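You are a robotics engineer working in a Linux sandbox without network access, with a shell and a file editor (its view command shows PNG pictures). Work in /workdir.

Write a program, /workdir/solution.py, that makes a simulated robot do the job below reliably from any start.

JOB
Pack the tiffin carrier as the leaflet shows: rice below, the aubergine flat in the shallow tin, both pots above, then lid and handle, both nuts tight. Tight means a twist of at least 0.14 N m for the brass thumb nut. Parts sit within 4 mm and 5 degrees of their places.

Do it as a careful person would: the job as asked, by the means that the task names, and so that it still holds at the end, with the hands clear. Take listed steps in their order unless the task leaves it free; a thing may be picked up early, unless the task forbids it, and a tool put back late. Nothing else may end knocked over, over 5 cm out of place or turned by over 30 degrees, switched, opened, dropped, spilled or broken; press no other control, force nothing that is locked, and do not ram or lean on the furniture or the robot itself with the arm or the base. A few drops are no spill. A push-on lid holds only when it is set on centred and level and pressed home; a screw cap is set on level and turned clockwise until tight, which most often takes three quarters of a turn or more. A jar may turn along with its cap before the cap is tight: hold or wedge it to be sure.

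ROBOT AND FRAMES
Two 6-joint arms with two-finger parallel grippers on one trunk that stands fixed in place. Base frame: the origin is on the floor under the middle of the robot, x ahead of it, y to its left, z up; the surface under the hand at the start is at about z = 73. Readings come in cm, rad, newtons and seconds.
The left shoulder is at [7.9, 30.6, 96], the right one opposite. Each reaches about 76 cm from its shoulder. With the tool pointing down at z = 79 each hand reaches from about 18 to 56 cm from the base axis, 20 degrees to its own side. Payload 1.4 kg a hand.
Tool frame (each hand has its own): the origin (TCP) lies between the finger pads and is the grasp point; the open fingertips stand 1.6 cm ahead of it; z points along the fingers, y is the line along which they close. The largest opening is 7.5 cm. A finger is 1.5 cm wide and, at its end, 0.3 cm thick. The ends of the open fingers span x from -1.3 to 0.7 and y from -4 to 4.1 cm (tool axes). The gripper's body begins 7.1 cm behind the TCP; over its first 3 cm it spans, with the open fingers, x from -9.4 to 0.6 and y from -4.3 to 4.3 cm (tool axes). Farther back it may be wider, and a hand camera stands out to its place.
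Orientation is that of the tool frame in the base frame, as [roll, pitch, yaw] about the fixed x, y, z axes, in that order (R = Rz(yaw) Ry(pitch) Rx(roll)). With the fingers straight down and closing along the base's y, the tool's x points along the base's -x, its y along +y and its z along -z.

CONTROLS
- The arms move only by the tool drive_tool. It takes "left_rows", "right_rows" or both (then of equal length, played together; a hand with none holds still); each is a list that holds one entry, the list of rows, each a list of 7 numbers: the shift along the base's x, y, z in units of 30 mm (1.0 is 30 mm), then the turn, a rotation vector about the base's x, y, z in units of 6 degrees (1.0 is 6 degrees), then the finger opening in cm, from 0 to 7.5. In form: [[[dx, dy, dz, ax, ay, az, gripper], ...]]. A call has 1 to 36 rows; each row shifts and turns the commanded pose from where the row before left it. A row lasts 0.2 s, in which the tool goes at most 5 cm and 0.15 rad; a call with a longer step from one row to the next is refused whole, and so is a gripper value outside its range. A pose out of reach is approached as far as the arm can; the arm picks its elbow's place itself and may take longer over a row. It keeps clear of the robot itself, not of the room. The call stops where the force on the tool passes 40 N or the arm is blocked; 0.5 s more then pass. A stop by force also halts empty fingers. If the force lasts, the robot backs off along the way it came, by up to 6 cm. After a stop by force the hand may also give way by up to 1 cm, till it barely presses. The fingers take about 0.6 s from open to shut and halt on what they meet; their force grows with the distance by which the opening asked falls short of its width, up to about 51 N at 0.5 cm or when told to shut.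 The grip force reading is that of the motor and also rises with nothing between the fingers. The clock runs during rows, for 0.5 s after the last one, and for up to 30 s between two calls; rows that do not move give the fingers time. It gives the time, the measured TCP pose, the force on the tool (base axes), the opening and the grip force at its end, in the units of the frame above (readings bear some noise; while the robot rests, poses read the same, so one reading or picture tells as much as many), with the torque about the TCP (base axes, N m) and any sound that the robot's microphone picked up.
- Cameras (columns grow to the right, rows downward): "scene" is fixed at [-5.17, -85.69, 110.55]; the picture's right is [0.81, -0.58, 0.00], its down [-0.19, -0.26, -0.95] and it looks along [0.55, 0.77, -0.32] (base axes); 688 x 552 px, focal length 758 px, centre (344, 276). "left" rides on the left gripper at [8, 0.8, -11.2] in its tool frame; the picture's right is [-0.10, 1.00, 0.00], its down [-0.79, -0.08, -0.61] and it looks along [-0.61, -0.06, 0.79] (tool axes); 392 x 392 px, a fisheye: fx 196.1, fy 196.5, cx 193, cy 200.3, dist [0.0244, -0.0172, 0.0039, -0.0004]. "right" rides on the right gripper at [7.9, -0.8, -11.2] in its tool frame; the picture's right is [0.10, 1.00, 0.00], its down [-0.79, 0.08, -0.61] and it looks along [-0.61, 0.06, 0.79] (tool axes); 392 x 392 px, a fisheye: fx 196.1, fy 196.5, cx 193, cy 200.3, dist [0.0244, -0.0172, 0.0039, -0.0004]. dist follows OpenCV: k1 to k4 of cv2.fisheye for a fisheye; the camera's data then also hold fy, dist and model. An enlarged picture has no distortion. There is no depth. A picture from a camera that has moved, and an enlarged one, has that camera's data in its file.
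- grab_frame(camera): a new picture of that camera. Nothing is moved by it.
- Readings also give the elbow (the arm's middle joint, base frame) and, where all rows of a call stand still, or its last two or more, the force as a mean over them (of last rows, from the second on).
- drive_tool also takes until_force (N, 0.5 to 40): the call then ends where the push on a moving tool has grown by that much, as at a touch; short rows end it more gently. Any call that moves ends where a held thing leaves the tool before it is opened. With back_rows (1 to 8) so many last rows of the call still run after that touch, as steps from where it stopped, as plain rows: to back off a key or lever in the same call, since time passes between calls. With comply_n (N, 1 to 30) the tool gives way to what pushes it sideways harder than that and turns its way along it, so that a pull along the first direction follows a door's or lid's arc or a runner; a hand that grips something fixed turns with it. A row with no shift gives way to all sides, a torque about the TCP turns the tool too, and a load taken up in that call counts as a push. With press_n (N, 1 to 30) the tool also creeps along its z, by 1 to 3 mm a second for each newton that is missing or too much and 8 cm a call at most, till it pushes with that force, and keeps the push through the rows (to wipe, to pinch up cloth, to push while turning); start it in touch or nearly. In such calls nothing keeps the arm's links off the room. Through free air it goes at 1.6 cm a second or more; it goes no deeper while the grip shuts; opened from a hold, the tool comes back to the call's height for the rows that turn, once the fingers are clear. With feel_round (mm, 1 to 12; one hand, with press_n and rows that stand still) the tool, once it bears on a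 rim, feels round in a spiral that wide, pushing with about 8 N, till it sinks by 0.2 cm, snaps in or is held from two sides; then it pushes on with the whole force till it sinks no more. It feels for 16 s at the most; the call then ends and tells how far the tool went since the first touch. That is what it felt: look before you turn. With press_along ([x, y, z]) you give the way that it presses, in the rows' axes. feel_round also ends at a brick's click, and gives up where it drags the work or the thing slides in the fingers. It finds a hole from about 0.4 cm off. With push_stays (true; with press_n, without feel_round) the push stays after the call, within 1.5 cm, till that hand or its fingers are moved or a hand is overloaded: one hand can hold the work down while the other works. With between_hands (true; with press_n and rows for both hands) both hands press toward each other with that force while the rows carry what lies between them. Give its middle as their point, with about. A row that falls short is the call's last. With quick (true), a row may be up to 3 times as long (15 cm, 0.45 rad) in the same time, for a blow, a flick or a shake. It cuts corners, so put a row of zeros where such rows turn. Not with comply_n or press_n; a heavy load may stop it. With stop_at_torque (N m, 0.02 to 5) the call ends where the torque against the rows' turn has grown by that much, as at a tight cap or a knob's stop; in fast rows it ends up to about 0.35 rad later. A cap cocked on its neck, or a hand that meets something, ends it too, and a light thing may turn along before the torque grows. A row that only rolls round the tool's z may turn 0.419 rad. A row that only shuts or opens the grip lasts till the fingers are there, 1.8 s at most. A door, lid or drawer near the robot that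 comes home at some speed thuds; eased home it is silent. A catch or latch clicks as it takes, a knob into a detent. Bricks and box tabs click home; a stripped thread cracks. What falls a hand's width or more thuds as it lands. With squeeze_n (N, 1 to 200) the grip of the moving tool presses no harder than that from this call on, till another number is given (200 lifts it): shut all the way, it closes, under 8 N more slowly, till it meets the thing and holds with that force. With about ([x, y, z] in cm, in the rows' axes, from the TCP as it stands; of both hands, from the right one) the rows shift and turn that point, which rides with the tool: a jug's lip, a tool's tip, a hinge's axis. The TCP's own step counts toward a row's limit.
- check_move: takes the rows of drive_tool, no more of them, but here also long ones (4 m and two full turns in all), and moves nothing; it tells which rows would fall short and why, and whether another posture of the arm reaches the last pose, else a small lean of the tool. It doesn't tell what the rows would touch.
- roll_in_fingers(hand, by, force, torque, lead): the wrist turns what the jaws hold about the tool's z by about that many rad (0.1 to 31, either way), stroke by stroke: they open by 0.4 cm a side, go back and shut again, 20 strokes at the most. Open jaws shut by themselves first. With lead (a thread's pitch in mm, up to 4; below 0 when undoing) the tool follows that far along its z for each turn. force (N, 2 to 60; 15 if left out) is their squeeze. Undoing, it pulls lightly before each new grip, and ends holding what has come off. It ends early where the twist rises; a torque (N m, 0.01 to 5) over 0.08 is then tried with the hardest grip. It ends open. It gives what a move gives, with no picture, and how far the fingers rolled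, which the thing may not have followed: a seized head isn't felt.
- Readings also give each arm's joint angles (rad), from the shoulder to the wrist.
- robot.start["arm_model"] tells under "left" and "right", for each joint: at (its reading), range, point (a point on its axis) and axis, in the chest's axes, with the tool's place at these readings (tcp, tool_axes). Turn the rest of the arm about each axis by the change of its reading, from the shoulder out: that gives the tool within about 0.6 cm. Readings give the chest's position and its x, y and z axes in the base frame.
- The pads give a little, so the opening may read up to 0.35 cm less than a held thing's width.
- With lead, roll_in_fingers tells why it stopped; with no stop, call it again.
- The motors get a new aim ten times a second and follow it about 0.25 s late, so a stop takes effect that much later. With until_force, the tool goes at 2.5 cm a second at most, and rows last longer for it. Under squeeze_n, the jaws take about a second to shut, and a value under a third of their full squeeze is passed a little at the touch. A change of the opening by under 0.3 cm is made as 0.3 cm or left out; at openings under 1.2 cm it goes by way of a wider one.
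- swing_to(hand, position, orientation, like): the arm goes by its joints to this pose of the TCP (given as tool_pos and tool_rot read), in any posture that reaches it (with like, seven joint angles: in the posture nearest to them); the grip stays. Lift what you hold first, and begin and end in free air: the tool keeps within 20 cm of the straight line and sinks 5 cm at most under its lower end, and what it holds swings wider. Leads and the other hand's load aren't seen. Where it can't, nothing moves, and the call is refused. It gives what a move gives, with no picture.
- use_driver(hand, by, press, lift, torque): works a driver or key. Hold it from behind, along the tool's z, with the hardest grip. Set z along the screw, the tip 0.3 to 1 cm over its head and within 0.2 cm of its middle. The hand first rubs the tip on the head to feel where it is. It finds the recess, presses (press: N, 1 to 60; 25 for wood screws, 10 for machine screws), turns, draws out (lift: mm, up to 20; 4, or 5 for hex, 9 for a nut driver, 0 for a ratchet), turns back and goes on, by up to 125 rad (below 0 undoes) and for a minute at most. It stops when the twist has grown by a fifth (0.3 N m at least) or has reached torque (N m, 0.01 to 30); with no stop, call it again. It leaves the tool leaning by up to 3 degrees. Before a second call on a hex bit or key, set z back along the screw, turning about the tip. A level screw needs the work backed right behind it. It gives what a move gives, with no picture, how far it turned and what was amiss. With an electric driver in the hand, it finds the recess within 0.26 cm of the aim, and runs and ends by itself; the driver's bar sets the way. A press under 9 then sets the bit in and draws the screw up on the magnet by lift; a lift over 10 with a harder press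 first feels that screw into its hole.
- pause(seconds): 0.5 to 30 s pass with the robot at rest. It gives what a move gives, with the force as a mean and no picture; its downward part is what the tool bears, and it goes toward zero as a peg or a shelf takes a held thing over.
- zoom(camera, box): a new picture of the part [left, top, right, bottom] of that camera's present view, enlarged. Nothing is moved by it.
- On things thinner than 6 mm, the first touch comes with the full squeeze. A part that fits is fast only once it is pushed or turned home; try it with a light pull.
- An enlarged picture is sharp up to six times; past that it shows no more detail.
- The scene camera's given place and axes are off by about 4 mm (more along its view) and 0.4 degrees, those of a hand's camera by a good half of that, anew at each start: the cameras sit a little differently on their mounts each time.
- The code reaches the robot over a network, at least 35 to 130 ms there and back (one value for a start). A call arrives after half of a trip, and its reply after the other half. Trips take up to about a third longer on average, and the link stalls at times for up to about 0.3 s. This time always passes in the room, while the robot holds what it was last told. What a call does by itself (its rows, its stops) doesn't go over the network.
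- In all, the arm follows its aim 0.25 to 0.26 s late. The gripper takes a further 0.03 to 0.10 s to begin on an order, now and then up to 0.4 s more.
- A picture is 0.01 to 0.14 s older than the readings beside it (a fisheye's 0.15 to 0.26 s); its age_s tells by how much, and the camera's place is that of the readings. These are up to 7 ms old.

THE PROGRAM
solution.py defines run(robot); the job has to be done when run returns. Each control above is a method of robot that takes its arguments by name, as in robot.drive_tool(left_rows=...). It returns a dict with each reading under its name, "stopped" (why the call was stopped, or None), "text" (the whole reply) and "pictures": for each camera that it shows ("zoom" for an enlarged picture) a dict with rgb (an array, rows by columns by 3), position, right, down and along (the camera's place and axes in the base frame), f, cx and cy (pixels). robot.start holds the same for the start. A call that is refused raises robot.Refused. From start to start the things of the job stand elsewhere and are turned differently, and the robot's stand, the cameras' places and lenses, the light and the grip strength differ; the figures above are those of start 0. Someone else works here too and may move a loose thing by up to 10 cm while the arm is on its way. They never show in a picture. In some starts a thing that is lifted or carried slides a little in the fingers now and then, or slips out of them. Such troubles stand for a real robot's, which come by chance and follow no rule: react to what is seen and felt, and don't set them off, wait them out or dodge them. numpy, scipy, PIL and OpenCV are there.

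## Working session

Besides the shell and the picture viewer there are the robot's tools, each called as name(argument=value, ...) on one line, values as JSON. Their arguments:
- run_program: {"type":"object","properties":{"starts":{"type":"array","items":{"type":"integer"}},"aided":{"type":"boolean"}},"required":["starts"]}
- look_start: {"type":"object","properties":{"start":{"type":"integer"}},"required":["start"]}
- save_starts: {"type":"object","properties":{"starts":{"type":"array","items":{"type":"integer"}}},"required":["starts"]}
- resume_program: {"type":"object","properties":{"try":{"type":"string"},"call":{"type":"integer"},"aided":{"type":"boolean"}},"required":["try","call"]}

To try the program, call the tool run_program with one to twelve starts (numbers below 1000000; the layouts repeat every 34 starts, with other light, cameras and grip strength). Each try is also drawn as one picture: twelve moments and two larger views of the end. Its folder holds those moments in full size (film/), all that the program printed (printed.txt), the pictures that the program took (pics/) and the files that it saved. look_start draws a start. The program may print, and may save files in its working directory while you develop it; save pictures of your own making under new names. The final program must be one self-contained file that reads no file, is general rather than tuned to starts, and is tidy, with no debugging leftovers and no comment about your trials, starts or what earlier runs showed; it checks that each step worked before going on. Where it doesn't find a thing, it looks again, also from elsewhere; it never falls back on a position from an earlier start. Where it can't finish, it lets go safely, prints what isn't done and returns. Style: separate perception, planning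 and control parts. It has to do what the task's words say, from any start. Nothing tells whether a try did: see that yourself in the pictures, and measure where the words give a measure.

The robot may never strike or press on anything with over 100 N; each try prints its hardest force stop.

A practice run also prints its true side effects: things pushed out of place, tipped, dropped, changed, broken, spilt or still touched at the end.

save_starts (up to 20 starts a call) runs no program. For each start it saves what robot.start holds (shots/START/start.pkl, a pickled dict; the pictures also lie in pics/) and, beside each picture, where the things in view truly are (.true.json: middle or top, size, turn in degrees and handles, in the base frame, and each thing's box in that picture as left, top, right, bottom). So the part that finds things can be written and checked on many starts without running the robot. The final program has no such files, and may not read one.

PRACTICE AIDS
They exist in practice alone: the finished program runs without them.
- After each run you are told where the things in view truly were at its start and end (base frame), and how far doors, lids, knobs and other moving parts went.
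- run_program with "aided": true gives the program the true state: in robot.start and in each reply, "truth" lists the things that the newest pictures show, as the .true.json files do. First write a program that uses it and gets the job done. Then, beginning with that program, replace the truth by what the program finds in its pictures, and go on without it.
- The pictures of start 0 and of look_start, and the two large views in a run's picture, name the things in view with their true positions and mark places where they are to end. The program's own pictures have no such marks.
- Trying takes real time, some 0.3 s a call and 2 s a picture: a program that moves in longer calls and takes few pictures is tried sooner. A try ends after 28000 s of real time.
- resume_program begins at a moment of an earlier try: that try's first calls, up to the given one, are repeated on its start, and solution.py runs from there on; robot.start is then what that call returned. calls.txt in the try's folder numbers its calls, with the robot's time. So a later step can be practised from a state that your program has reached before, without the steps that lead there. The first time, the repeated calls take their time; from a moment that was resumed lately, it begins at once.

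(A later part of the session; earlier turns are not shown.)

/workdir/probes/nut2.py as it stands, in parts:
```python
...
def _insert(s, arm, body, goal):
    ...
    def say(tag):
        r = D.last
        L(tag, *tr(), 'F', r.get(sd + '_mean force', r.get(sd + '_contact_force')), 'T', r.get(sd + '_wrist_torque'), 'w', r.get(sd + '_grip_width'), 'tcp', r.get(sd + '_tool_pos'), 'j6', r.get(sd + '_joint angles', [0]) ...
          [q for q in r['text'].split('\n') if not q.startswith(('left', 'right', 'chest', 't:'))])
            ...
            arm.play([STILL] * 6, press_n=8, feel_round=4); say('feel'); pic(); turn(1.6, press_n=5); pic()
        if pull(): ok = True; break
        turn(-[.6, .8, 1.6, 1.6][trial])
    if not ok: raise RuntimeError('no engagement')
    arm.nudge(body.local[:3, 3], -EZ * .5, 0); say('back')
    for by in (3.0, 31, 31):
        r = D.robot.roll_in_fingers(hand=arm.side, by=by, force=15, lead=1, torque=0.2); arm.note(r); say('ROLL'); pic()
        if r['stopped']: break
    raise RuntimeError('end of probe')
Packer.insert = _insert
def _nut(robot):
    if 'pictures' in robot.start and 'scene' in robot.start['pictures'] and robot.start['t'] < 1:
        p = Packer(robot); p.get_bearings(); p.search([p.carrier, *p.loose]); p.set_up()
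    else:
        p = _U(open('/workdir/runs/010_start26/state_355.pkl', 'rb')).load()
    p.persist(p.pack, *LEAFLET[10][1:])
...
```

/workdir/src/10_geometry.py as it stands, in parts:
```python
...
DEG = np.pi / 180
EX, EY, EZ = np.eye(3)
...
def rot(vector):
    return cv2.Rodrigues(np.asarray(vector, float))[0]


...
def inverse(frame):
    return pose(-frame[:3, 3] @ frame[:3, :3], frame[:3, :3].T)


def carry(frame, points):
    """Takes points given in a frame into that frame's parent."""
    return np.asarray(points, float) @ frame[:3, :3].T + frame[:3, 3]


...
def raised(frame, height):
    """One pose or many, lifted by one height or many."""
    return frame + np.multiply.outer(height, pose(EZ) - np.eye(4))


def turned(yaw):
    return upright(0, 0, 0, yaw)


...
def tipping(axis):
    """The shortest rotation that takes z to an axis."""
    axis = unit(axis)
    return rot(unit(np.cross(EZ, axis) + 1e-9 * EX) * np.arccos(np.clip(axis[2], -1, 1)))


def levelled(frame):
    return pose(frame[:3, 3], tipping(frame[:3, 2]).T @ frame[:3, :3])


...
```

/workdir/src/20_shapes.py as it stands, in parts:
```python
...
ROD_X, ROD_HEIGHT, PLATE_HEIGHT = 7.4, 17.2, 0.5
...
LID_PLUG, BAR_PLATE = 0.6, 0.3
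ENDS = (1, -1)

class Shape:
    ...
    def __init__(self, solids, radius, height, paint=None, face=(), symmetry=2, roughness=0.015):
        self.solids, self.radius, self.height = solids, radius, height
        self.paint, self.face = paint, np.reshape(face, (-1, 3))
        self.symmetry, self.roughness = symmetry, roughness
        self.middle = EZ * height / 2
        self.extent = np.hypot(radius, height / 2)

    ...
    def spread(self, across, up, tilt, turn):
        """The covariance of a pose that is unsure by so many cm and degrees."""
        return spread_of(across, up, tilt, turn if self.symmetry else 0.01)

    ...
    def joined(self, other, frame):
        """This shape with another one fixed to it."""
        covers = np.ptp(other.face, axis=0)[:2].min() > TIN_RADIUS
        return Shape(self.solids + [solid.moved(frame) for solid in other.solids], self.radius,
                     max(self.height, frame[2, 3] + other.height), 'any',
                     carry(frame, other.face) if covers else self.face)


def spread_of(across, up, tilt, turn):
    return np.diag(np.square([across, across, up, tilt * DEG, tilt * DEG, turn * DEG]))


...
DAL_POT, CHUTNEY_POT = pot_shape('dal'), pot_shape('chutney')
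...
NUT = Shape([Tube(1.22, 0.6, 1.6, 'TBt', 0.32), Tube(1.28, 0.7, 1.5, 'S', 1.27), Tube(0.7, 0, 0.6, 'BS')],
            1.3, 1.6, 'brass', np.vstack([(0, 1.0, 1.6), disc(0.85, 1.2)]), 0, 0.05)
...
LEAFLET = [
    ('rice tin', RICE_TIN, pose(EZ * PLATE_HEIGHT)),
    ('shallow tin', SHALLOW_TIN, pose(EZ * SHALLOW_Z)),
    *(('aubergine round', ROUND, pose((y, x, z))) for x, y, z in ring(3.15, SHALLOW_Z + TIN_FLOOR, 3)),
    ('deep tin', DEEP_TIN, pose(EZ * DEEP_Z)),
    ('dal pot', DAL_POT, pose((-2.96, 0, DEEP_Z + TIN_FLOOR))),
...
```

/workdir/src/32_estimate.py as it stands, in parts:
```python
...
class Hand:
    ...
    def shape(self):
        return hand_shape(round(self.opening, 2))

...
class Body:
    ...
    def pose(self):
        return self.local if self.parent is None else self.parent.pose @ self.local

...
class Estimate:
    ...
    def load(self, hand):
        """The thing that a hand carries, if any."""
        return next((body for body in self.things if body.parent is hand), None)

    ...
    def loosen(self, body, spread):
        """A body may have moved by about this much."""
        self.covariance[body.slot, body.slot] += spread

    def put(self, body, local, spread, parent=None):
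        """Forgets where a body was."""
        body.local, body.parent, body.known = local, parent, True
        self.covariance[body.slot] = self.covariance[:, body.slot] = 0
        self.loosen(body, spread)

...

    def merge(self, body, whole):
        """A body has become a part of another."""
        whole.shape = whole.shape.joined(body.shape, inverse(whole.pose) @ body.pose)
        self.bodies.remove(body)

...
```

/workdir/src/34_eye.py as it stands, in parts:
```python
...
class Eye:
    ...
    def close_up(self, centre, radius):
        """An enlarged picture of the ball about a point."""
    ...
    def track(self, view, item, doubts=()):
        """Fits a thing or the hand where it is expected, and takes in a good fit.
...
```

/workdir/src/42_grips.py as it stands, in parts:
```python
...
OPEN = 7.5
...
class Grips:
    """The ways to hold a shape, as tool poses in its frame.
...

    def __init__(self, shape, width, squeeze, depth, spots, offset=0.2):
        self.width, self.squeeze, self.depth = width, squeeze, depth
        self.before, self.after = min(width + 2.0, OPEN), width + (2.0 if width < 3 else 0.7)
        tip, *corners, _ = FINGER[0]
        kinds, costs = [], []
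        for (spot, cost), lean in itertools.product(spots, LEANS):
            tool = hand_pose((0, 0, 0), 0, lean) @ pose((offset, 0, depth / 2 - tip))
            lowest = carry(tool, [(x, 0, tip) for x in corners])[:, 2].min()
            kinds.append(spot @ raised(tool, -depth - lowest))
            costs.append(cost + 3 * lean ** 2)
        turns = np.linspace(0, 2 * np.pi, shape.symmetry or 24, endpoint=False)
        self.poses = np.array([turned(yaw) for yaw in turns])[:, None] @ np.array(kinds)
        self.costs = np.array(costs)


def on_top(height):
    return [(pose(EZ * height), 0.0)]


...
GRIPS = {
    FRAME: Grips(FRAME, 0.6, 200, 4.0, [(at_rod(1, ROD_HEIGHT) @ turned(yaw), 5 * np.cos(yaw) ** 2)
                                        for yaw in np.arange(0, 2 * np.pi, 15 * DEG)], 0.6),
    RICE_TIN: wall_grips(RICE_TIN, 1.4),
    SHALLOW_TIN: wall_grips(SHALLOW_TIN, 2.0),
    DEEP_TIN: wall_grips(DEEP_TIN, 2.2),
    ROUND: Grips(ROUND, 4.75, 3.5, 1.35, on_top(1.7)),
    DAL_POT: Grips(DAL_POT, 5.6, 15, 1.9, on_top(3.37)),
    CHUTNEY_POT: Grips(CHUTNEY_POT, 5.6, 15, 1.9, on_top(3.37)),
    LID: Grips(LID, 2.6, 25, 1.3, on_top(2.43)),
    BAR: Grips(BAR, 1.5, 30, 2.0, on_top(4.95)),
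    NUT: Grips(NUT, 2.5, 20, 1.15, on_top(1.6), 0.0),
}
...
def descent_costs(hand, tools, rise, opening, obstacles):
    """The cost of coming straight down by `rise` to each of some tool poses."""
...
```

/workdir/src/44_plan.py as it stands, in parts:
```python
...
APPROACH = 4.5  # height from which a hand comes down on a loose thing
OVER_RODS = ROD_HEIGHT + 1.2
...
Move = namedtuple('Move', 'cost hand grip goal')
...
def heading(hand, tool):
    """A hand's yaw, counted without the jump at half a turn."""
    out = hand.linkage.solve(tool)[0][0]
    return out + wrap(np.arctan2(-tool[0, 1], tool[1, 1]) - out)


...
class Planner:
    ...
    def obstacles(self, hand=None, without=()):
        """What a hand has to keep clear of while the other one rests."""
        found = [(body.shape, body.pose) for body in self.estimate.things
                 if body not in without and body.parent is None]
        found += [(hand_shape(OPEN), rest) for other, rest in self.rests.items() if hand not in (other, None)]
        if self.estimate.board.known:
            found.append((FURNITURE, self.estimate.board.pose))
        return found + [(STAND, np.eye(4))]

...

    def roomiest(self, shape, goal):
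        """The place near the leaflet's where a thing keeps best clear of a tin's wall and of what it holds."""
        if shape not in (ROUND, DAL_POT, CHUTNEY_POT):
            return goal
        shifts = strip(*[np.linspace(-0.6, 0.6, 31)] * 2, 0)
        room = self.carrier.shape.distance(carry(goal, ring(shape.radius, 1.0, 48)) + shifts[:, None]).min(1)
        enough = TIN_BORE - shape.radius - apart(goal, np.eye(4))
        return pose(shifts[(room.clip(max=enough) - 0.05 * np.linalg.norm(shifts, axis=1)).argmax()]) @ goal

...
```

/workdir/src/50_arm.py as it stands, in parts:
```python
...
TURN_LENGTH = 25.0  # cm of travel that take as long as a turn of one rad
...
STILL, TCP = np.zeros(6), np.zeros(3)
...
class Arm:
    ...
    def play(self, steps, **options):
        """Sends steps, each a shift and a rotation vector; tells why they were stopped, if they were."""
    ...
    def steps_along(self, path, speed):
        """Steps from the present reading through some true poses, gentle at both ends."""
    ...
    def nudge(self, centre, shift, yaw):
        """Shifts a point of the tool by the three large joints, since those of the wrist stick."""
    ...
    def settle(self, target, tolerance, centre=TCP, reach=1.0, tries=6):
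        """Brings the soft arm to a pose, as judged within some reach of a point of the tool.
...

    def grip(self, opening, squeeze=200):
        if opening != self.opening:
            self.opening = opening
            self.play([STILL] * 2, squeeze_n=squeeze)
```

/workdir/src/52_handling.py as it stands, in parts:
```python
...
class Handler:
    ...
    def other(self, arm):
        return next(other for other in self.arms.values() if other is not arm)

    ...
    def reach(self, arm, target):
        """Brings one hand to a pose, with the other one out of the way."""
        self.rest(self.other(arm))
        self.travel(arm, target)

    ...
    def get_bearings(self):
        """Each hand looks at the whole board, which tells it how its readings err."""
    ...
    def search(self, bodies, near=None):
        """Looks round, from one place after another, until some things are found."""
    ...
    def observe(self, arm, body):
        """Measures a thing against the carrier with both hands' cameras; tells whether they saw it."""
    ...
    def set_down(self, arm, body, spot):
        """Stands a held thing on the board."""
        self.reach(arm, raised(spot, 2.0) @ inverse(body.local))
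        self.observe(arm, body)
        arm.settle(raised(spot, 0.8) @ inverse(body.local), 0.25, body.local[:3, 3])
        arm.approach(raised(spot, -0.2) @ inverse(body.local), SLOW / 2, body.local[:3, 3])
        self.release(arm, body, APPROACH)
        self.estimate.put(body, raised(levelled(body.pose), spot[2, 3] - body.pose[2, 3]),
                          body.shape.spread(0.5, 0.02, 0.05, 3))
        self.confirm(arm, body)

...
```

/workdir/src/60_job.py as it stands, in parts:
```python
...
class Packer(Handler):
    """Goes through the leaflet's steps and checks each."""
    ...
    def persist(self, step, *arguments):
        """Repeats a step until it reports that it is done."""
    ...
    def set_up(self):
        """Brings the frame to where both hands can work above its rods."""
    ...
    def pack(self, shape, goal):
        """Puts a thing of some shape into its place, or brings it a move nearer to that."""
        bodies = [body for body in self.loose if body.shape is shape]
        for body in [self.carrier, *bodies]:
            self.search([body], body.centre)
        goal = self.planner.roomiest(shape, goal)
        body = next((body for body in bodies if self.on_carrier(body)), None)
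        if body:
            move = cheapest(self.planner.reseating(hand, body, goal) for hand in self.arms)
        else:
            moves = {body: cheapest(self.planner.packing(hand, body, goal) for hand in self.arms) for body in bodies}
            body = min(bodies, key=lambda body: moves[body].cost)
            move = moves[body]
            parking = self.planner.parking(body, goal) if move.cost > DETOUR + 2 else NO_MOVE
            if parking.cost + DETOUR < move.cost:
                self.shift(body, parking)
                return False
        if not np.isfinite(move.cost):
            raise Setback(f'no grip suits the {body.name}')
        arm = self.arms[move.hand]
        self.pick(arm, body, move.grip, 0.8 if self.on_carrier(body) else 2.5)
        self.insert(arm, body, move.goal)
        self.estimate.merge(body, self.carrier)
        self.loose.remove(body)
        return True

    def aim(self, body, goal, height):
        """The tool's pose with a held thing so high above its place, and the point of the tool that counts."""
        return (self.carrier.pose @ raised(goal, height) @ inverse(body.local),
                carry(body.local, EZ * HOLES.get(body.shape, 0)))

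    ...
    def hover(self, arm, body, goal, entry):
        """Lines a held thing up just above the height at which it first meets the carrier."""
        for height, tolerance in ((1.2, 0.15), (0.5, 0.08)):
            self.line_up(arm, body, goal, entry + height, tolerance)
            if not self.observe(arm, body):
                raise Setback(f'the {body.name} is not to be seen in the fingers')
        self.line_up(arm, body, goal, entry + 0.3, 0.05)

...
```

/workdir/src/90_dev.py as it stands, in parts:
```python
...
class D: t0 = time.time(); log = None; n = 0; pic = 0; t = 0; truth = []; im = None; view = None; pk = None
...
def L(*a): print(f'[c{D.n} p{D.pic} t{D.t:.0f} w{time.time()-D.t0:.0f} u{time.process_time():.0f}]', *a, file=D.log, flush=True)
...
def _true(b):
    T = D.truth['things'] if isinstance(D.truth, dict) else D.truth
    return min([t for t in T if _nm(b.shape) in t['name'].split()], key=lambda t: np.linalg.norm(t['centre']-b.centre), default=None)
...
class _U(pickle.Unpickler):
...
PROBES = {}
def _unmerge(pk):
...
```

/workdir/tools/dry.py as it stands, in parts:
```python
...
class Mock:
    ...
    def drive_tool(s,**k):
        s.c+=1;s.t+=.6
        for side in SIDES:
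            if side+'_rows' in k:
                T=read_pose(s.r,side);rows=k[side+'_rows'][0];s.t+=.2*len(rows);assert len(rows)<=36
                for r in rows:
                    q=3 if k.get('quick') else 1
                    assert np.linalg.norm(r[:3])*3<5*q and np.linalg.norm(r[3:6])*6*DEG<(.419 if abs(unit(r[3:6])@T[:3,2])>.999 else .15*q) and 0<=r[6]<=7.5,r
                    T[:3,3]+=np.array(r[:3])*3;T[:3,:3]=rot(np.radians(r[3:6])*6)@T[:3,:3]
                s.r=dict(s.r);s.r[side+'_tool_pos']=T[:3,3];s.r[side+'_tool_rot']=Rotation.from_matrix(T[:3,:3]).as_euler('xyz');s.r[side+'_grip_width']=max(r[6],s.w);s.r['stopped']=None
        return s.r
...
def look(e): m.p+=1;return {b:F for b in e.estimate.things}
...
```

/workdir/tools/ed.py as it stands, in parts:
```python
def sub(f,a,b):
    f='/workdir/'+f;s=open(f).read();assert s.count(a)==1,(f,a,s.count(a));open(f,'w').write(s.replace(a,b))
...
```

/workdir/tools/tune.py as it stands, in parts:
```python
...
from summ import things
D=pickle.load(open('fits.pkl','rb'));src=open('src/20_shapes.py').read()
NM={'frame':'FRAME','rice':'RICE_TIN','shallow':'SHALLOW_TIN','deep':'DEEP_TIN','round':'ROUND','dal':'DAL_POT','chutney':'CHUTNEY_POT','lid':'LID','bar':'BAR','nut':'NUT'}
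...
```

View /workdir/pics/m.jpg

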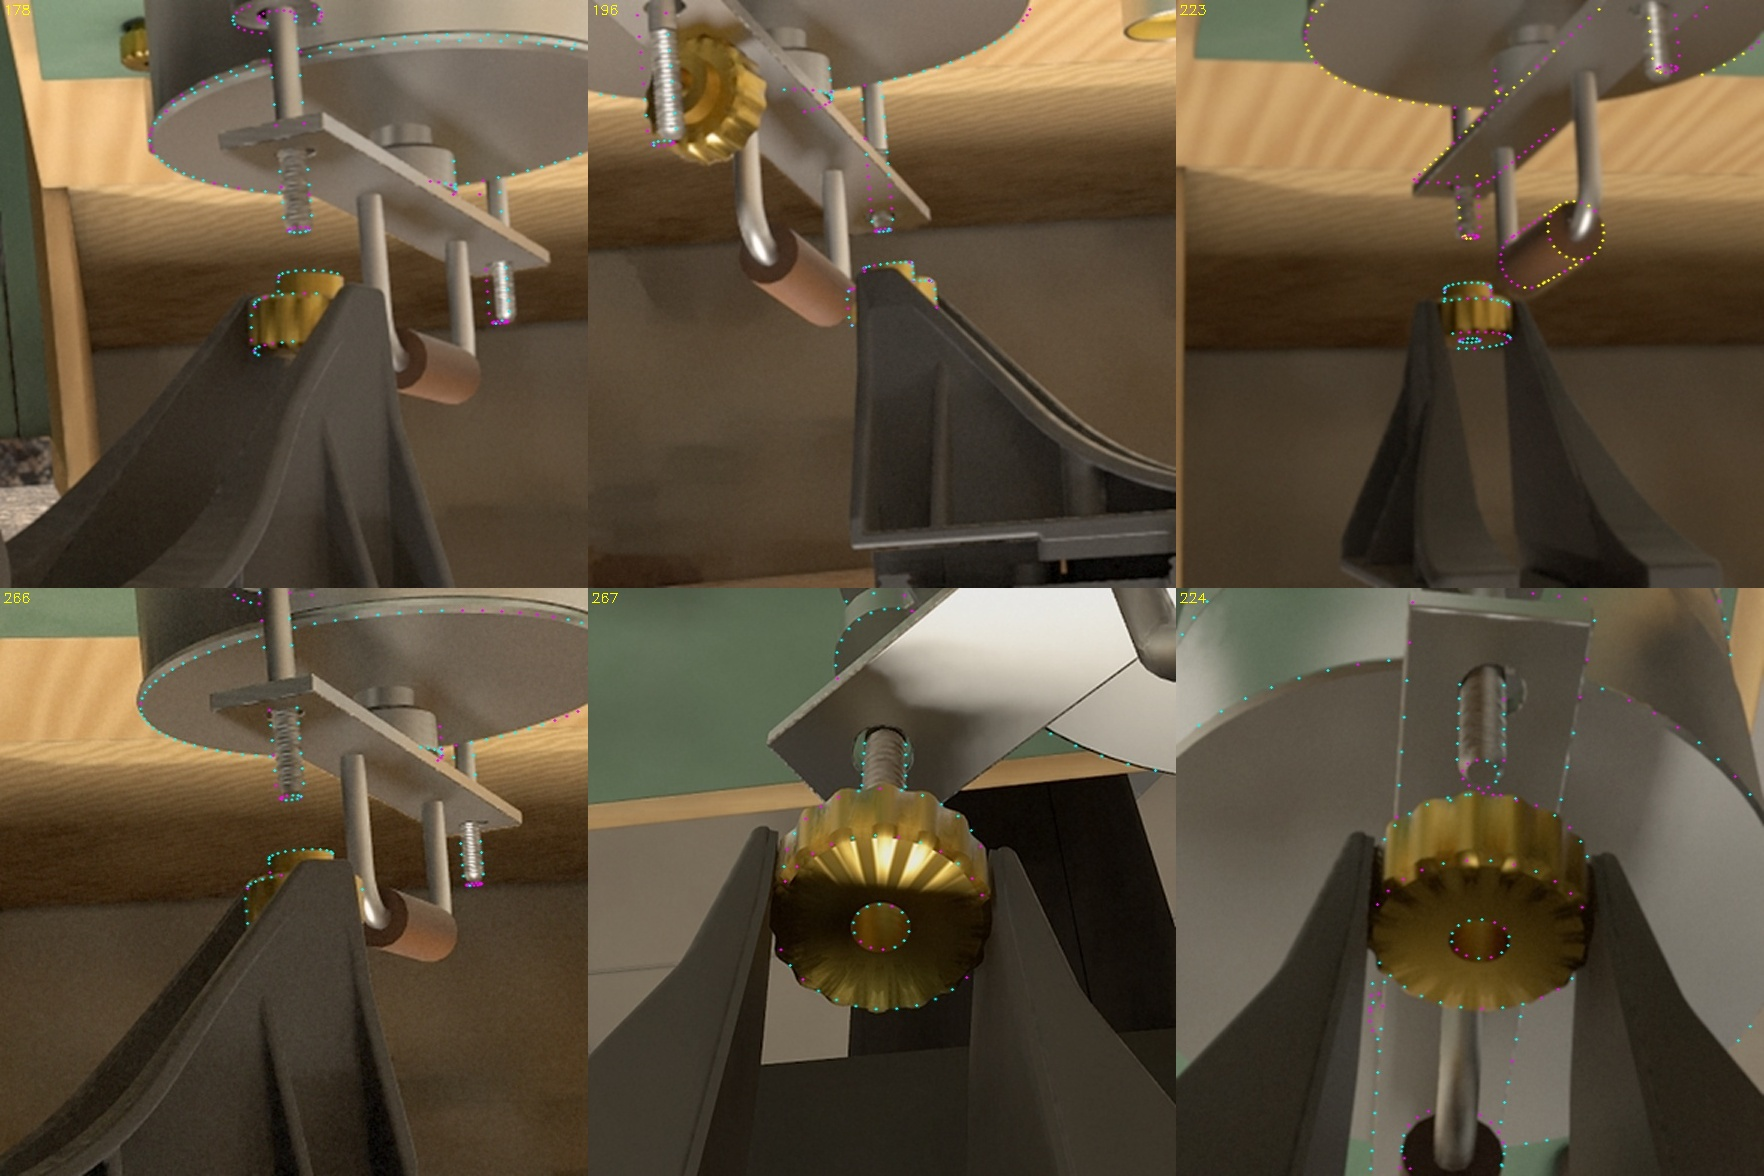

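```bash
cd /workdir/tools; python3 - <<'E'
from ed import *
sub('src/20_shapes.py',"ENDS = (1, -1)","NUT_SLIP, PITCH = 0.9, 0.1  # a nut slips so far over its rod before the thread takes\nENDS = (1, -1)")
sub('src/32_estimate.py','''    def merge(self, body, whole):
        """A body has become a part of another."""
        whole.shape = whole.shape.joined(body.shape, inverse(whole.pose) @ body.pose)''','''    def merge(self, body, whole, local):
        """A body has become a part of another."""
        whole.shape = whole.shape.joined(body.shape, local)''')
sub('src/10_geometry.py','''def levelled(frame):
    return pose(frame[:3, 3], tipping(frame[:3, 2]).T @ frame[:3, :3])''','''def levelled(frame, height=0.0):
    return pose((*frame[:2, 3], height), tipping(frame[:3, 2]).T @ frame[:3, :3])''')
sub('src/52_handling.py',"""raised(levelled(body.pose), spot[2, 3] - body.pose[2, 3]),
                          body""","levelled(body.pose, spot[2, 3]), body")
sub('src/44_plan.py',"if body not in without and body.parent is None]","if body not in without and body.parent not in self.rests]")
sub('src/44_plan.py',"    def roomiest(self",'''    def stroke(self, hand, nut, seat):
        """A hand's longest clear stroke on a nut: its cost, its first grip and its angle."""
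        grips = GRIPS[NUT].poses[:, 0]
        costs = descent_costs(hand, self.carrier.pose @ seat @ grips, APPROACH, GRIPS[NUT].after,
                              self.obstacles(hand, [nut]))
        worst = np.maximum.accumulate([np.roll(costs, step) for step in range(14)])[1:]
        angles = np.arange(1, 14) * 15 * DEG
        total = worst + 12 / angles[:, None]
        length, first = np.unravel_index(total.argmin(), total.shape)
        return Move(total.min(), hand, grips[first], angles[length])

    def roomiest(self''')
sub('src/42_grips.py',"""    def __init__(self, shape, width, squeeze, depth, spots, offset=0.2):
        self.width, self.squeeze, self.depth = width, squeeze, depth
        self.before, self.after = min(width + 2.0, OPEN), width + (2.0 if width < 3 else 0.7)""","""    def __init__(self, shape, width, squeeze, depth, spots, offset=0.2, slack=2.0):
        self.width, self.squeeze, self.depth = width, squeeze, depth
        self.before, self.after = min(width + 2.0, OPEN), width + slack""")
sub('src/42_grips.py',"on_top(1.7))","on_top(1.7), slack=0.7)")
sub('src/42_grips.py',"Grips(DAL_POT, 5.6, 15, 1.9, on_top(3.37))","Grips(DAL_POT, 5.6, 15, 1.9, on_top(3.37), slack=0.7)")
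sub('src/42_grips.py',"Grips(CHUTNEY_POT, 5.6, 15, 1.9, on_top(3.37))","Grips(CHUTNEY_POT, 5.6, 15, 1.9, on_top(3.37), slack=0.7)")
sub('src/42_grips.py',"on_top(1.6), 0.0)","on_top(1.6), 0.1, slack=1.4)")
sub('src/50_arm.py',"    def grip(self",'''    def swivel(self, axis, angle, speed, **options):
        """Turns the hand clockwise about the z axis of a frame; tells why it was stopped, if it was."""
        path = [axis @ turned(-part) @ inverse(axis) @ self.hand.pose for part in np.linspace(0, angle, 24)]
        return self.play(self.steps_along(path, speed * TURN_LENGTH) + [STILL] * 2, quick=speed > 0.14, **options)

    def grip(self''')
E
cd ..; cat > probes/nut3.py <<'E'
_ins = Packer.insert
def _insert(s, arm, body, goal):
    if body.shape is not NUT: return _ins(s, arm, body, goal)
    sd = arm.side; oe = s.other(arm).eye; est = s.estimate
    def tr():
        D.truth = D.last.get('truth') or D.truth
        t, f = _true(body), _true(s.carrier)
        if not t or not f: return np.array([0, 0, -1.]), 0, 0, None
        return min((np.subtract(t['centre'], f['centre']) - rot(EZ * f['yaw'] * DEG) @ (x, 0, 0) - EZ * 9.4 for x in (7.4, -7.4)), key=np.linalg.norm), round(t['yaw']), t['tilt'], (*f['centre'][:2], round(f['yaw']), f['tilt'])
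    def say(tag):
        r = D.last
        L(tag, *tr(), 'F', np.round(r.get(sd + '_mean force', r.get(sd + '_contact_force'))), 'T', r.get(sd + '_wrist_torque'), 'z', r.get(sd + '_tool_pos')[2], 'hd', round(heading(arm.hand, arm.hand.pose) / DEG),
          *[q[:70] for q in r['text'].split('\n') if not q.startswith(('left', 'right', 'chest', 't:'))])
    def pic():
        oe.track(oe.close_up(body.centre, 3), s.carrier)
    rise = OVER_RODS - goal[2, 3]; entry = ROD_HEIGHT - goal[2, 3]
    s.reach(arm, s.aim(body, goal, rise)[0]); s.observe(arm, body)
    s.hover(arm, body, goal, entry); say('hover')
    offs = [(.3, 0), (0, -.3), (-.2, .2), (0, 0), (0, 0)]
    for k, off in enumerate(offs):
        for _ in range(3):
            e = tr()[0] - (*off, .2)
            if np.hypot(*e[:2]) > 2: raise RuntimeError('far')
            if np.hypot(*e[:2]) < .12 and abs(e[2]) < .15: break
            arm.nudge(body.local[:3, 3], -e.clip(-.5, .5), 0)
        say('at')
        arm.play([STILL] * 5, press_n=5, feel_round=5); say('feel'); pic()
        if k >= 3 and tr()[0][2] < -.7: break
        for _ in range(2): arm.nudge(body.local[:3, 3], EZ * min(.8, .5 - tr()[0][2]), 0); say('pull')
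        if tr()[0][2] < -.7:
            arm.nudge(body.local[:3, 3], -EZ * 1.1, 0); say('locked'); break
        arm.nudge(body.local[:3, 3], EZ * (.4 - tr()[0][2]), 0)
    s.estimate.loosen(body, NUT.spread(.1, .2, 2, 0)); s.observe(arm, body)
    seat = pose(goal[:3, 3]); gr = GRIPS[NUT]
    arm.grip(gr.after); say('opened')
    est.put(body, levelled(seat, ROD_HEIGHT - NUT_SLIP), NUT.spread(.05, .05, .1, 0), s.carrier)
    mv = s.planner.stroke(arm.hand, body, seat); L('stroke', mv.cost, mv.goal)
    def back():
        arm.grip(gr.after)
        a = heading(arm.hand, arm.hand.pose) - heading(arm.hand, body.pose @ mv.grip)
        arm.swivel(body.pose, a, .38); est.loosen(s.carrier, spread_of(.2, .005, .02, 1.5)); est.loosen(body, NUT.spread(.02, .02, .1, 0))
        arm.eye.look(); arm.settle(body.pose @ mv.grip, .15, carry(inverse(mv.grip), EZ), 0, 3); arm.grip(0, gr.squeeze); say(f'gripped {body.local[2,3]-17.2:.2f}')
    for k in range(30):
        back()
        h = heading(arm.hand, arm.hand.pose)
        st = arm.swivel(body.pose, mv.goal, [.13, .25][k % 2], stop_at_torque=.12); say('stroke')
        body.local = raised(body.local, -(h - heading(arm.hand, arm.hand.pose)) * PITCH / 2 / np.pi)
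        if st and tr()[0][2] < -1.45 or tr()[0][2] < -2.05: break
    pic(); back(); arm.opening = 1; arm.grip(0, 200)
    for k in range(14):
        arm.swivel(body.pose, .08, .08); say('step')
    arm.grip(gr.after); say('end'); pic()
    raise RuntimeError('end of probe')
Packer.insert = _insert
def _nut(robot):
    if robot.start['t'] < 1:
        p = Packer(robot); p.get_bearings(); p.search([p.carrier, *p.loose]); p.set_up()
    else:
        p = _unmerge(_U(open('/workdir/runs/010_start26/state_355.pkl', 'rb')).load())
    p.persist(p.pack, *LEAFLET[10][1:])
PROBES['all'] = _nut
ATTEMPTS = 3
E
sed -i 's/        self.estimate.merge(body, self.carrier)/        self.estimate.merge(body, self.carrier, levelled(self.in_carrier(body), goal[2, 3]))/' src/60_job.py
DEV=probes/nut3.py timeout 300 python3 tools/dry.py 26 2>&1 | tail -4; grep "stroke" /tmp/dry/start26/log.txt | head -3; tools/build.sh 1200 probes/nut3.py
```

```text
  File "<string>", line 53, in _insert
RuntimeError: end of probe

| 425s 183c 67p 
[c38 p0 t0 w5 u5] stroke 4.302162053150901 3.4033920413889427
[c42 p0 t0 w5 u5] stroke [ 0.  0. -1.] 0 0 None F [-0.  0.  0.] T [0.02, -0.03, -0.01] z 92.52002999999995 hd -75
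[c46 p0 t0 w5 u5] stroke [ 0.  0. -1.] 0 0 None F [-0.  0.  0.] T [0.02, -0.03, -0.01] z 92.52002999999995 hd -75
2260 solution.py
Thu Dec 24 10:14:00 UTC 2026
```

resume_program(try="010_start26", call=355, aided=true)

```text
start 26: the program ran to its end; ended at 760 s after 187 calls; force stops 0; side effects: tf nut1 is still touched; picture: runs/013_start26/film.png
truly, at the start (base frame, cm): tiffin frame middle [46.3, -6.6, 82.8], turned -90.0 degrees; rice tin middle [51.9, 13.9, 76.6], turned -90.0 degrees; shallow tin middle [34.9, 12.0, 75.7], turned -90.0 degrees; deep tin middle [51.6, -26.6, 76.6], turned -90.0 degrees; golden aubergine round middle [35.6, 25.8, 75.6], turned 25.0 degrees; golden aubergine round middle [38.7, 33.9, 74.7], turned 4.0 degrees; golden aubergine round middle [46.1, 27.6, 75.6], turned 110.0 degrees; dal pot middle [58.7, -45.1, 75.9], turned -159.0 degrees; chutney pot middle [29.4, -46.6, 75.6], turned -147.0 degrees; tiffin lid middle [27.9, -22.9, 75.5], turned 131.0 degrees; handle bar middle [25.1, 11.6, 76.7], turned -94.0 degrees; brass thumb nut middle [39.7, -44.8, 75.0], turned -79.0 degrees; brass thumb nut middle [26.8, -38.5, 75.0], turned -107.0 degrees; green styling board middle [41.3, -6.5, 73.6], turned -90.0 degrees; long platter middle [38.1, 27.7, 74.5], turned -90.0 degrees
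truly, at the end (base frame, cm): tiffin frame middle [26.8, -10.8, 82.8], turned -110.0 degrees; rice tin middle [26.9, -10.8, 77.1], turned -110.0 degrees; shallow tin middle [26.8, -10.8, 81.0], turned -109.0 degrees; deep tin middle [26.7, -10.9, 84.9], turned -110.0 degrees; golden aubergine round middle [35.6, 25.8, 75.6], turned 25.0 degrees; golden aubergine round middle [38.7, 33.9, 74.7], turned 4.0 degrees; golden aubergine round middle [46.1, 27.6, 75.6], turned 110.0 degrees; dal pot middle [58.7, -45.1, 75.9], turned -159.0 degrees; tiffin lid middle [26.7, -11.0, 88.0], turned -175.0 degrees; handle bar middle [26.8, -11.0, 91.9], turned -110.0 degrees; brass thumb nut middle [29.3, -3.9, 90.7], turned -57.0 degrees; green styling board middle [41.3, -6.5, 73.6], turned -90.0 degrees; long platter middle [38.1, 27.7, 74.5], turned -90.0 degrees
Trying again: the fingers did not get round the nut
CRASH lution.py", line 2251, in _insert
    raise RuntimeError('end of probe')
RuntimeError: end of probe
```

```bash
cd /workdir; W=330 tools/lg 13 26 19 | sed 's/(31.8, -8.6, -60, 0)/f0/; s/, /,/g; s/ \[\]$//; s/^\[c[0-9]* p[0-9]*\] //' | cut -c1-190
```

```text
discover right | missing ['frame']
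confirm nut [39.1 -45.4 75.] t0 err[-.6 -.6 -.] T0; s(0.5) 1.07/0.1 .31/0.3
discover right | missing ['frame']
confirm nut [39.1 -45.3 75.] t0 err[-.6 -.5 -.] T0; s(0.15) .51/0.3 .03/0.3; s(0.06) .11/0.2 .10/0.4 .07/0.4; grip right .0 -> 2.52 16.3; went right [27.9 -2.8 94.6] hd120 ln-0 room0.31 off 
obs nut rel [7.29 .75 18.79] ax[3.5 -3.1] y-46.4 TRUE [7.16 .8 18.7] t0 y54.0 F[31.8,-8.6,82.8] -60.0 0; s(0.15) .78/4.9 .23/0.8 .06/0.8
obs nut rel [7.29 . 18.4] ax[-.8 2.] y-44.5 TRUE [7.18 .07 18.4] t4 y56.0 F[31.8,-8.6,82.8] -60.0 0; s(0.08) .36/2.2 .30/1.0 .03/0.7
obs nut rel [7.31 .14 17.62] ax[-.4 .6] y-44.3 TRUE [7.19 .32 17.6] t2 y56.0 F[31.8,-8.6,82.8] -60.0 0; s(0.05) .18/1.0 .27/1.2 .14/0.9 .12/1.1 .03/0.9
hover [-.1 -.11 .4] -4 2 f0 F [-1. -. -.] T [.01,-.04,-.01] z 94.07 hd 120
at [.3 -.11 .1] -4 2 f0 F [-2. -2. -1.] T [.03,-.07,-.02] z 93.81 hd 120
STOPPED drive_tool stopped in row 5 (right hand): it sank and bears again,or is held from two sides; the commanded pose is now the measured one
feel [. -.01 -.9] -6 0 f0 F [. -1. 5.] T [.04,-.02,.02] z 92.6 hd 120 the right tool went since the first touch: [-.28,.09,-1.09] stopped in row 5 (right hand): it sank and bears again,or is
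pull [.11 .06 -.5] -6 1 (31.8,-8.6,-59,0) F [2. 3. -3.] T [-.01,-.02,-.02] z 93.14 hd 120
pull [.01 .06 .3] -6 2 (31.8,-8.6,-59,0) F [2. 2. -.] T [.04,.01,.02] z 93.93 hd 120
at [-.09 -.24 .3] -6 2 (31.8,-8.6,-59,0) F [. 1. -.] T [-.01,.01,-.02] z 93.92 hd 120
STOPPED drive_tool stopped in row 5 (right hand): it sank and bears again,or is held from two sides; the commanded pose is now the measured one
feel [-.1 -.01 -.9] -8 0 (31.9,-8.6,-60,0) F [-1. 1. 6.] T [-.01,-.1,.0] z 92.59 hd 119 the right tool went since the first touch: [.28,.32,-.97] stopped in row 5 (right hand): it sank and b
pull [.01 -.04 -1.] -9 0 (31.8,-8.7,-59,0) F [2. 2. -8.] T [.01,-.03,-.01] z 92.83 hd 119
pull [. -.21 -.8] -15 2 (31.8,-8.9,-60,2) F [2. 2. -10.] T [.01,.03,.02] z 93.48 hd 119
locked [-.1 -.01 -.9] -15 0 (31.9,-8.6,-60,0) F [-2. -2. -4.] T [-.03,.09,.0] z 92.97 hd 119
obs nut rel [7.52 .02 16.28] ax[1.1 .1] y-45.4 TRUE [7.43 .22 16.3] t0 y45.0 F[31.9,-8.6,82.8] -60.0 0
opened [-.1 -.01 -.9] -14 0 (31.9,-8.6,-60,0) F [-1. -2. -1.] T [.07,.03,.01] z 93.08 hd 119
stroke 5.85146189043156 2.8797932657906435; s(0.15) .27/3.2 .38/1.3 .06/1.0; grip right 0 -> 2.52 16.5
gripped -.90 [-.1 -.01 -.9] -14 0 (31.9,-8.6,-60,0) F [-. . .] T [-.08,.08,.03] z 93.25 hd 165
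stroke [-.1 -.01 -1.] -177 0 (31.9,-8.6,-60,0) F [3. 3. 2.] T [.1,.0,.04] z 92.8 hd 0; s(0.15) .42/1.6 .14/0.4; grip right 0 -> 2.52 16.5
gripped -.95 [-.1 -.01 -1.] -169 0 (31.9,-8.6,-60,0) F [2. 3. 1.] T [-.04,.12,-.08] z 93.15 hd 164
stroke [-.1 -.01 -1.] 28 0 (31.9,-8.6,-60,0) F [4. 3. 1.] T [.13,.03,.07] z 92.76 hd 1; s(0.15) .44/1.9 .07/0.4; grip right 0 -> 2.49 16.2
gripped -.99 [. -.01 -1.] 59 0 f0 F [-. -1. .] T [-.03,.0,-.03] z 93.22 hd 165
stroke [. -.01 -1.1] -104 0 f0 F [3. 3. 5.] T [.04,-.1,.04] z 92.76 hd 0; s(0.15) .40/1.6 .11/0.4; grip right 0 -> 2.52 16.2
gripped -1.04 [. -.01 -1.1] -75 0 f0 F [-1. -1. .] T [.01,-.02,-.02] z 93.23 hd 165
stroke [. -.01 -1.1] 122 0 f0 F [4. 3. 3.] T [.05,.01,.07] z 92.77 hd 1; s(0.15) .46/1.6 .05/0.4; grip right 0 -> 2.49 16.6
gripped -1.08 [. -.01 -1.1] 151 0 f0 F [-1. -2. .] T [.07,-.05,.01] z 93.09 hd 164
stroke [. -.01 -1.1] -12 0 f0 F [3. 3. 4.] T [.08,-.08,.05] z 92.68 hd 1; s(0.15) .52/1.8 .11/0.4; grip right 0 -> 2.49 16.4
gripped -1.13 [.11 .06 -1.1] 30 0 (31.8,-8.6,-59,0) F [-1. -1. .] T [-.09,.11,-.03] z 93.13 hd 165
stroke [.11 .06 -1.2] -133 0 (31.8,-8.6,-59,0) F [3. 3. 4.] T [.0,-.04,.06] z 92.65 hd 1; s(0.15) .42/1.8 .05/0.5; grip right 0 -> 2.46 16.7
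gripped -1.16 [.11 .06 -1.2] -122 0 (31.8,-8.6,-59,0) F [. . -.] T [.03,-.08,-.04] z 92.98 hd 165
stroke [.11 .06 -1.2] 75 0 (31.8,-8.6,-59,0) F [2. 2. 2.] T [-.04,-.02,.02] z 92.54 hd 1; s(0.15) .19/1.2 .08/0.9; grip right 0 -> 2.49 15.9
gripped -1.21 [.11 .06 -1.2] 90 0 (31.8,-8.6,-59,0) F [. . -.] T [-.01,-.05,-.04] z 92.88 hd 164
stroke [.11 .06 -1.3] -73 0 (31.8,-8.6,-59,0) F [3. 2. 1.] T [.15,-.03,.05] z 92.5 hd 0; s(0.15) .41/1.8 .03/0.5; grip right 0 -> 2.52 16.2
gripped -1.26 [.11 .06 -1.2] -39 0 (31.8,-8.6,-59,0) F [-1. -2. -1.] T [.08,-.06,-.05] z 92.85 hd 165
stroke [.11 .06 -1.3] 159 0 (31.8,-8.6,-59,0) F [1. 1. 1.] T [-.07,.06,.05] z 92.41 hd 0; s(0.15) .25/1.4 .13/1.0; grip right 0 -> 2.52 16.4
gripped -1.30 [.01 .06 -1.3] 169 0 (31.8,-8.6,-59,0) F [1. . -.] T [-.03,-.06,-.08] z 92.74 hd 164
stroke [.11 .06 -1.3] 6 0 (31.8,-8.6,-59,0) F [3. 3. .] T [-.02,.06,.08] z 92.34 hd 0; s(0.15) .56/1.7 .09/0.5; grip right 0 -> 2.52 16.2
gripped -1.33 [.01 .06 -1.3] 14 0 (31.8,-8.6,-59,0) F [1. 1. -.] T [-.1,-.03,-.04] z 92.75 hd 165
stroke [.01 .06 -1.4] -149 0 (31.8,-8.6,-59,0) F [4. 2. 1.] T [.16,.01,.04] z 92.35 hd 2; s(0.15) .31/2.2 .11/0.6; grip right 0 -> 2.46 16.4
gripped -1.37 [.01 .06 -1.4] -117 0 (31.8,-8.6,-59,0) F [-2. -2. -.] T [.11,-.15,-.01] z 92.87 hd 165
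stroke [.01 .06 -1.4] 78 0 (31.8,-8.6,-59,0) F [3. 2. 5.] T [.14,-.01,.08] z 92.41 hd 1; s(0.15) .54/1.8 .15/0.5 .06/0.3; grip right 0 -> 2.46 16.1
gripped -1.42 [.01 .06 -1.4] 122 0 (31.8,-8.6,-59,0) F [-1. -1. .] T [-.04,-.01,.01] z 92.68 hd 165
stroke [.01 .06 -1.4] -42 0 (31.8,-8.6,-59,0) F [4. 3. 3.] T [.1,-.01,.05] z 92.29 hd 1; s(0.15) .57/1.7 .11/0.2; grip right 0 -> 2.49 15.9
gripped -1.47 [.01 .06 -1.4] 9 0 (31.8,-8.6,-59,0) F [-1. -1. .] T [.02,.01,.0] z 92.68 hd 165
stroke [.01 .06 -1.5] -157 0 (31.8,-8.6,-59,0) F [2. 2. 1.] T [.09,.03,.09] z 92.23 hd 1; s(0.15) .14/1.6 .13/0.3; grip right 0 -> 2.46 16.4
gripped -1.52 [.01 .06 -1.5] -148 0 (31.8,-8.6,-59,0) F [1. 2. .] T [.0,-.05,.01] z 92.53 hd 165
stroke [.01 .06 -1.5] 48 0 (31.8,-8.6,-59,0) F [3. 2. 1.] T [.24,-.02,.07] z 92.09 hd 1; s(0.15) .24/0.9 .07/0.8; grip right 0 -> 2.52 16.2
gripped -1.56 [.01 .06 -1.5] 75 0 (31.8,-8.6,-59,0) F [-1. -2. .] T [.04,-.05,.03] z 92.65 hd 164
STOPPED drive_tool stopped in row 8 (right hand): the torque grew by the amount asked; the commanded pose is now the measured one
stroke [.01 .06 -1.5] 1 0 (31.8,-8.6,-59,0) F [1. 4. 4.] T [-.05,-.01,-.25] z 92.32 hd 76 stopped in row 8 (right hand): the torque grew by the amount asked; th; s(0.15) .24/0.4 .07/0.6; gri
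gripped -1.59 [.01 .06 -1.5] 1 0 (31.8,-8.6,-59,0) F [. . -.] T [.04,-.03,-.05] z 92.47 hd 165; grip right 0 -> 2.44 53.1
step [.01 .06 -1.5] -1 0 (31.8,-8.6,-59,0) F [1. -2. .] T [-.16,.08,.26] z 92.46 hd 163
step [.01 .06 -1.5] -5 0 (31.8,-8.6,-59,0) F [. -3. .] T [-.13,.03,.32] z 92.45 hd 159
step [.01 .06 -1.5] -6 0 (31.8,-8.6,-59,0) F [-. -5. .] T [-.04,.04,.46] z 92.44 hd 155
step [-.17 -.01 -1.6] -12 1 (31.6,-8.9,-65,1) F [1. -5. -1.] T [.07,.09,.32] z 92.48 hd 150
step [-.05 -.01 -1.6] -16 1 (31.3,-9.3,-69,1) F [5. . .] T [.05,.18,.32] z 92.49 hd 145
step [-.26 -.01 -1.6] -21 1 (31.0,-9.6,-74,1) F [2. -5. -1.] T [.1,-.03,.41] z 92.5 hd 141
step [-.06 .06 -1.6] -25 1 (30.3,-9.8,-78,1) F [2. -5. -1.] T [.04,.08,.36] z 92.5 hd 136
step [-.2 .06 -1.6] -30 1 (29.8,-10.0,-83,1) F [1. -7. -1.] T [.13,-.02,.34] z 92.48 hd 132
step [-.21 .01 -1.6] -34 2 (29.5,-10.3,-87,2) F [1. -6. .] T [.08,-.05,.41] z 92.51 hd 127
step [-.26 . -1.6] -39 2 (28.9,-10.4,-92,2) F [1. -6. -1.] T [.11,-.13,.4] z 92.49 hd 123
step [-.17 .14 -1.6] -43 2 (28.3,-10.6,-96,2) F [2. -5. -.] T [.08,.01,.38] z 92.48 hd 118
step [-.31 .14 -1.6] -48 2 (27.8,-10.7,-101,2) F [1. -7. .] T [.1,-.14,.44] z 92.5 hd 114
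step [-.32 .15 -1.6] -52 2 (27.2,-10.7,-105,2) F [. -7. -5.] T [.09,-.17,.39] z 92.49 hd 109
step [-.23 .15 -1.6] -57 3 (26.4,-10.7,-110,3) F [. -7. -6.] T [.14,-.15,.36] z 92.52 hd 104
end [-.03 -.05 -1.5] -57 0 (26.8,-10.8,-110,0) F [. -3. -2.] T [-.02,-.03,.05] z 92.51 hd 102
Traceback (most recent call last):; File "solution.py",line 2184,in run; try: (PROBES.get(D.start) or PROBES.get('all') or _run)(D.robot); ~~~~~~~~~~~~~~~~~~~~~~~~~~~~~~~~~~~~~~~~~~~~~~~~~~^
END
```

```bash
cd /workdir; P=1 W=300 tools/lg 13 26 0 19 | cut -c1-400; echo ------; W=250 tools/lg 10 0 | grep -n -A12 "round" | tail -24 | cut -c1-300
```

```text
[c0 p0] STEP pack ['nut']
[c0 p0] PICK nut right [38.7 -45.4 76.2] hd45 ln0 room0.94; went left [26. 19. 99.5] hd-79 ln55 room0.49 off [.36 .02]
[c4 p1] discover left | missing ['frame']; went right [38.7 -45.4 80.7] hd45 ln0 room0.80 off [.55 .03]; s(0.5) .50/1.5 .03/0.2; p1 boar 86 fram! 34v99p100 bar 46 ; p2 boar 73 fram! 33s31v95p100 bar 56 chut 45s19 plat 50 dal 45s10 nut 56 
[c8 p3] discover right | missing ['frame']; p3 ?fram! 26v96p100 
[c9 p4] confirm nut [39. -45.4 75.] t0 err[-.7 -.6 -.] T0; s(0.5) 1.28/0.5 .10/0.4; p4 nut 69 ; p5 boar 80 fram! 31s15v91p100 chut 45 plat 44 dal 56 nut 60 nut 70 
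[c12 p6] discover right | missing ['frame']; p6 ?fram! 24v89p100 
[c13 p7] confirm nut [39. -45.4 75.] t0 err[-.7 -.6 -.] T0; s(0.15) .23/0.3 .07/0.7; s(0.06) .16/0.5 .19/0.8 .41/0.2
[c17 p7] SETBACK the fingers did not get round the nut
[c17 p7] PICK nut right [38.9 -45.5 76.2] hd45 ln0 room0.94; went right [38.9 -45.5 80.7] hd45 ln0 room0.80 off [.39 .]; s(0.5) .20/0.2; p7 nut 68 ; p8 boar 74 fram! 31s18v93p100 bar 62 chut 46 plat 46 dal 48s14 nut 55 ; p9 ?fram! 28v66p100 
------
64:[c240 p114] obs round rel [.03 3.28 8.84] ax[-.2 1.6] y15.1 TRUE [.09 3.27 8.85] t1 y46.0 F[31.8, -6.5, 82.8] 1.0 0; s(0.05) .21/1.6 .32/1.3 .14/0.9 .10/0.8 .08/0.8 .18/1.0 .13/0.8
65:[c250 p117] obs round rel [.02 3.15 6.44] ax[-1.8 -2.] y15.6 TRUE [. 3.13 6.55] t1 y47.0 F[31.8, -6.5, 82.8] 1.0 0; s(0.1) .22/2.8 .22/0.7 .09/0.5
66:[c253 p117] release round rel [-.15 3.01 5.69] ax[.3 -.1] y15.3 
67:[c258 p120] obs round rel [-.36 3.08 5.63] ax[-.9 -.1] y15.2 TRUE [-.32 3.01 5.65] t0 y46.0 F[31.8, -6.5, 82.8] 1.0 0
68:[c258 p120] DONE round
69:[c258 p120] STEP pack ['round']
70:[c258 p120] PICK round left [45.4 27.5 76.8] hd-15 ln11 room1.00; went right [26. -28. 99.5] hd75 ln45 room0.13 off [.36 .01]; went left [45.4 27.5 81.3] hd-15 ln11 room0.86 off [.41 .03]; s(0.5) .30/1.5 .08/0.3
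71:[c266 p123] confirm round [45.8 27.3 75.7] t0 err[-.1 .1 .1] T0; s(0.5) 1.16/0.3 .18/0.9
72:[c269 p125] confirm round [45.8 27.3 75.7] t0 err[-.1 .1 .1] T0; s(0.15) .32/0.9 .18/1.1 .26/0.6 .11/1.0; s(0.06) .14/0.8 .02/0.8; grip left .0 -> 4.76 6.7
73:[c276 p125] INSERT round left [29. -4.8 81.7] hd-29 ln10 room0.76; went left [29. -4.8 94.6] hd-29 ln10 room0.30 off [.37 .01]
74:[c280 p128] obs round rel [2.27 -1.19 18.64] ax[1. .3] y-15.1 TRUE [2.36 -1.27 18.85] t1 y-85.0 F[31.8, -6.5, 82.8] 1.0 0; s(0.3) .58/1.0 .42/1.2 .04/1.1; s(0.15) 4.33/1.1 .22/1.2 .07/1.2
75:[c287 p131] obs round rel [2.86 -1.69 9.59] ax[-1.4 -1.3] y-15.0 TRUE [2.78 -1.65 9.65] t1 y-85.0 F[31.8, -6.5, 82.8] 1.0 0; s(0.08) .52/1.9 .12/0.3 .12/0.2 .14/0.2 .11/0.2 .07/0.2
76:[c295 p134] obs round rel [2.54 -1.53 8.35] ax[1.7 1.1] y-15.0 TRUE [2.54 -1.58 8.55] t2 y-85.0 F[31.8, -6.5, 82.8] 1.0 0; s(0.05) .13/2.0 .18/0.7 .10/0.7 .06/0.7 .09/0.6 .07/0.6 .05/0.6
77:[c305 p137] obs round rel [2.64 -1.38 6.76] ax[3.3 .8] y-15.0 TRUE [2.52 -1.48 6.85] t1 y-84.0 F[31.8, -6.5, 82.8] 1.0 0; s(0.1) .41/3.4 .05/0.6
78:[c307 p137] release round rel [2.64 -1.58 5.59] ax[-.1 -.1] y-14.4 
79:[c312 p140] obs round rel [2.63 -1.56 5.64] ax[1.2 -.1] y-14.3 TRUE [2.55 -1.56 5.65] t0 y-85.0 F[31.8, -6.5, 82.8] 1.0 0
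80:[c312 p140] DONE round
81:[c312 p140] STEP pack ['round']
82:[c312 p140] SETBACK no grip suits the round
83:[c312 p140] SETBACK no grip suits the round
84:[c312 p140] SETBACK no grip suits the round
85:[c312 p140] SETBACK no grip suits the round; went left [26. 22. 99.5] hd-78 ln55 room0.30 off [.27 .01]
86-[c315 p141] discover left | missing ['bar']
87-[c315 p141] END
```

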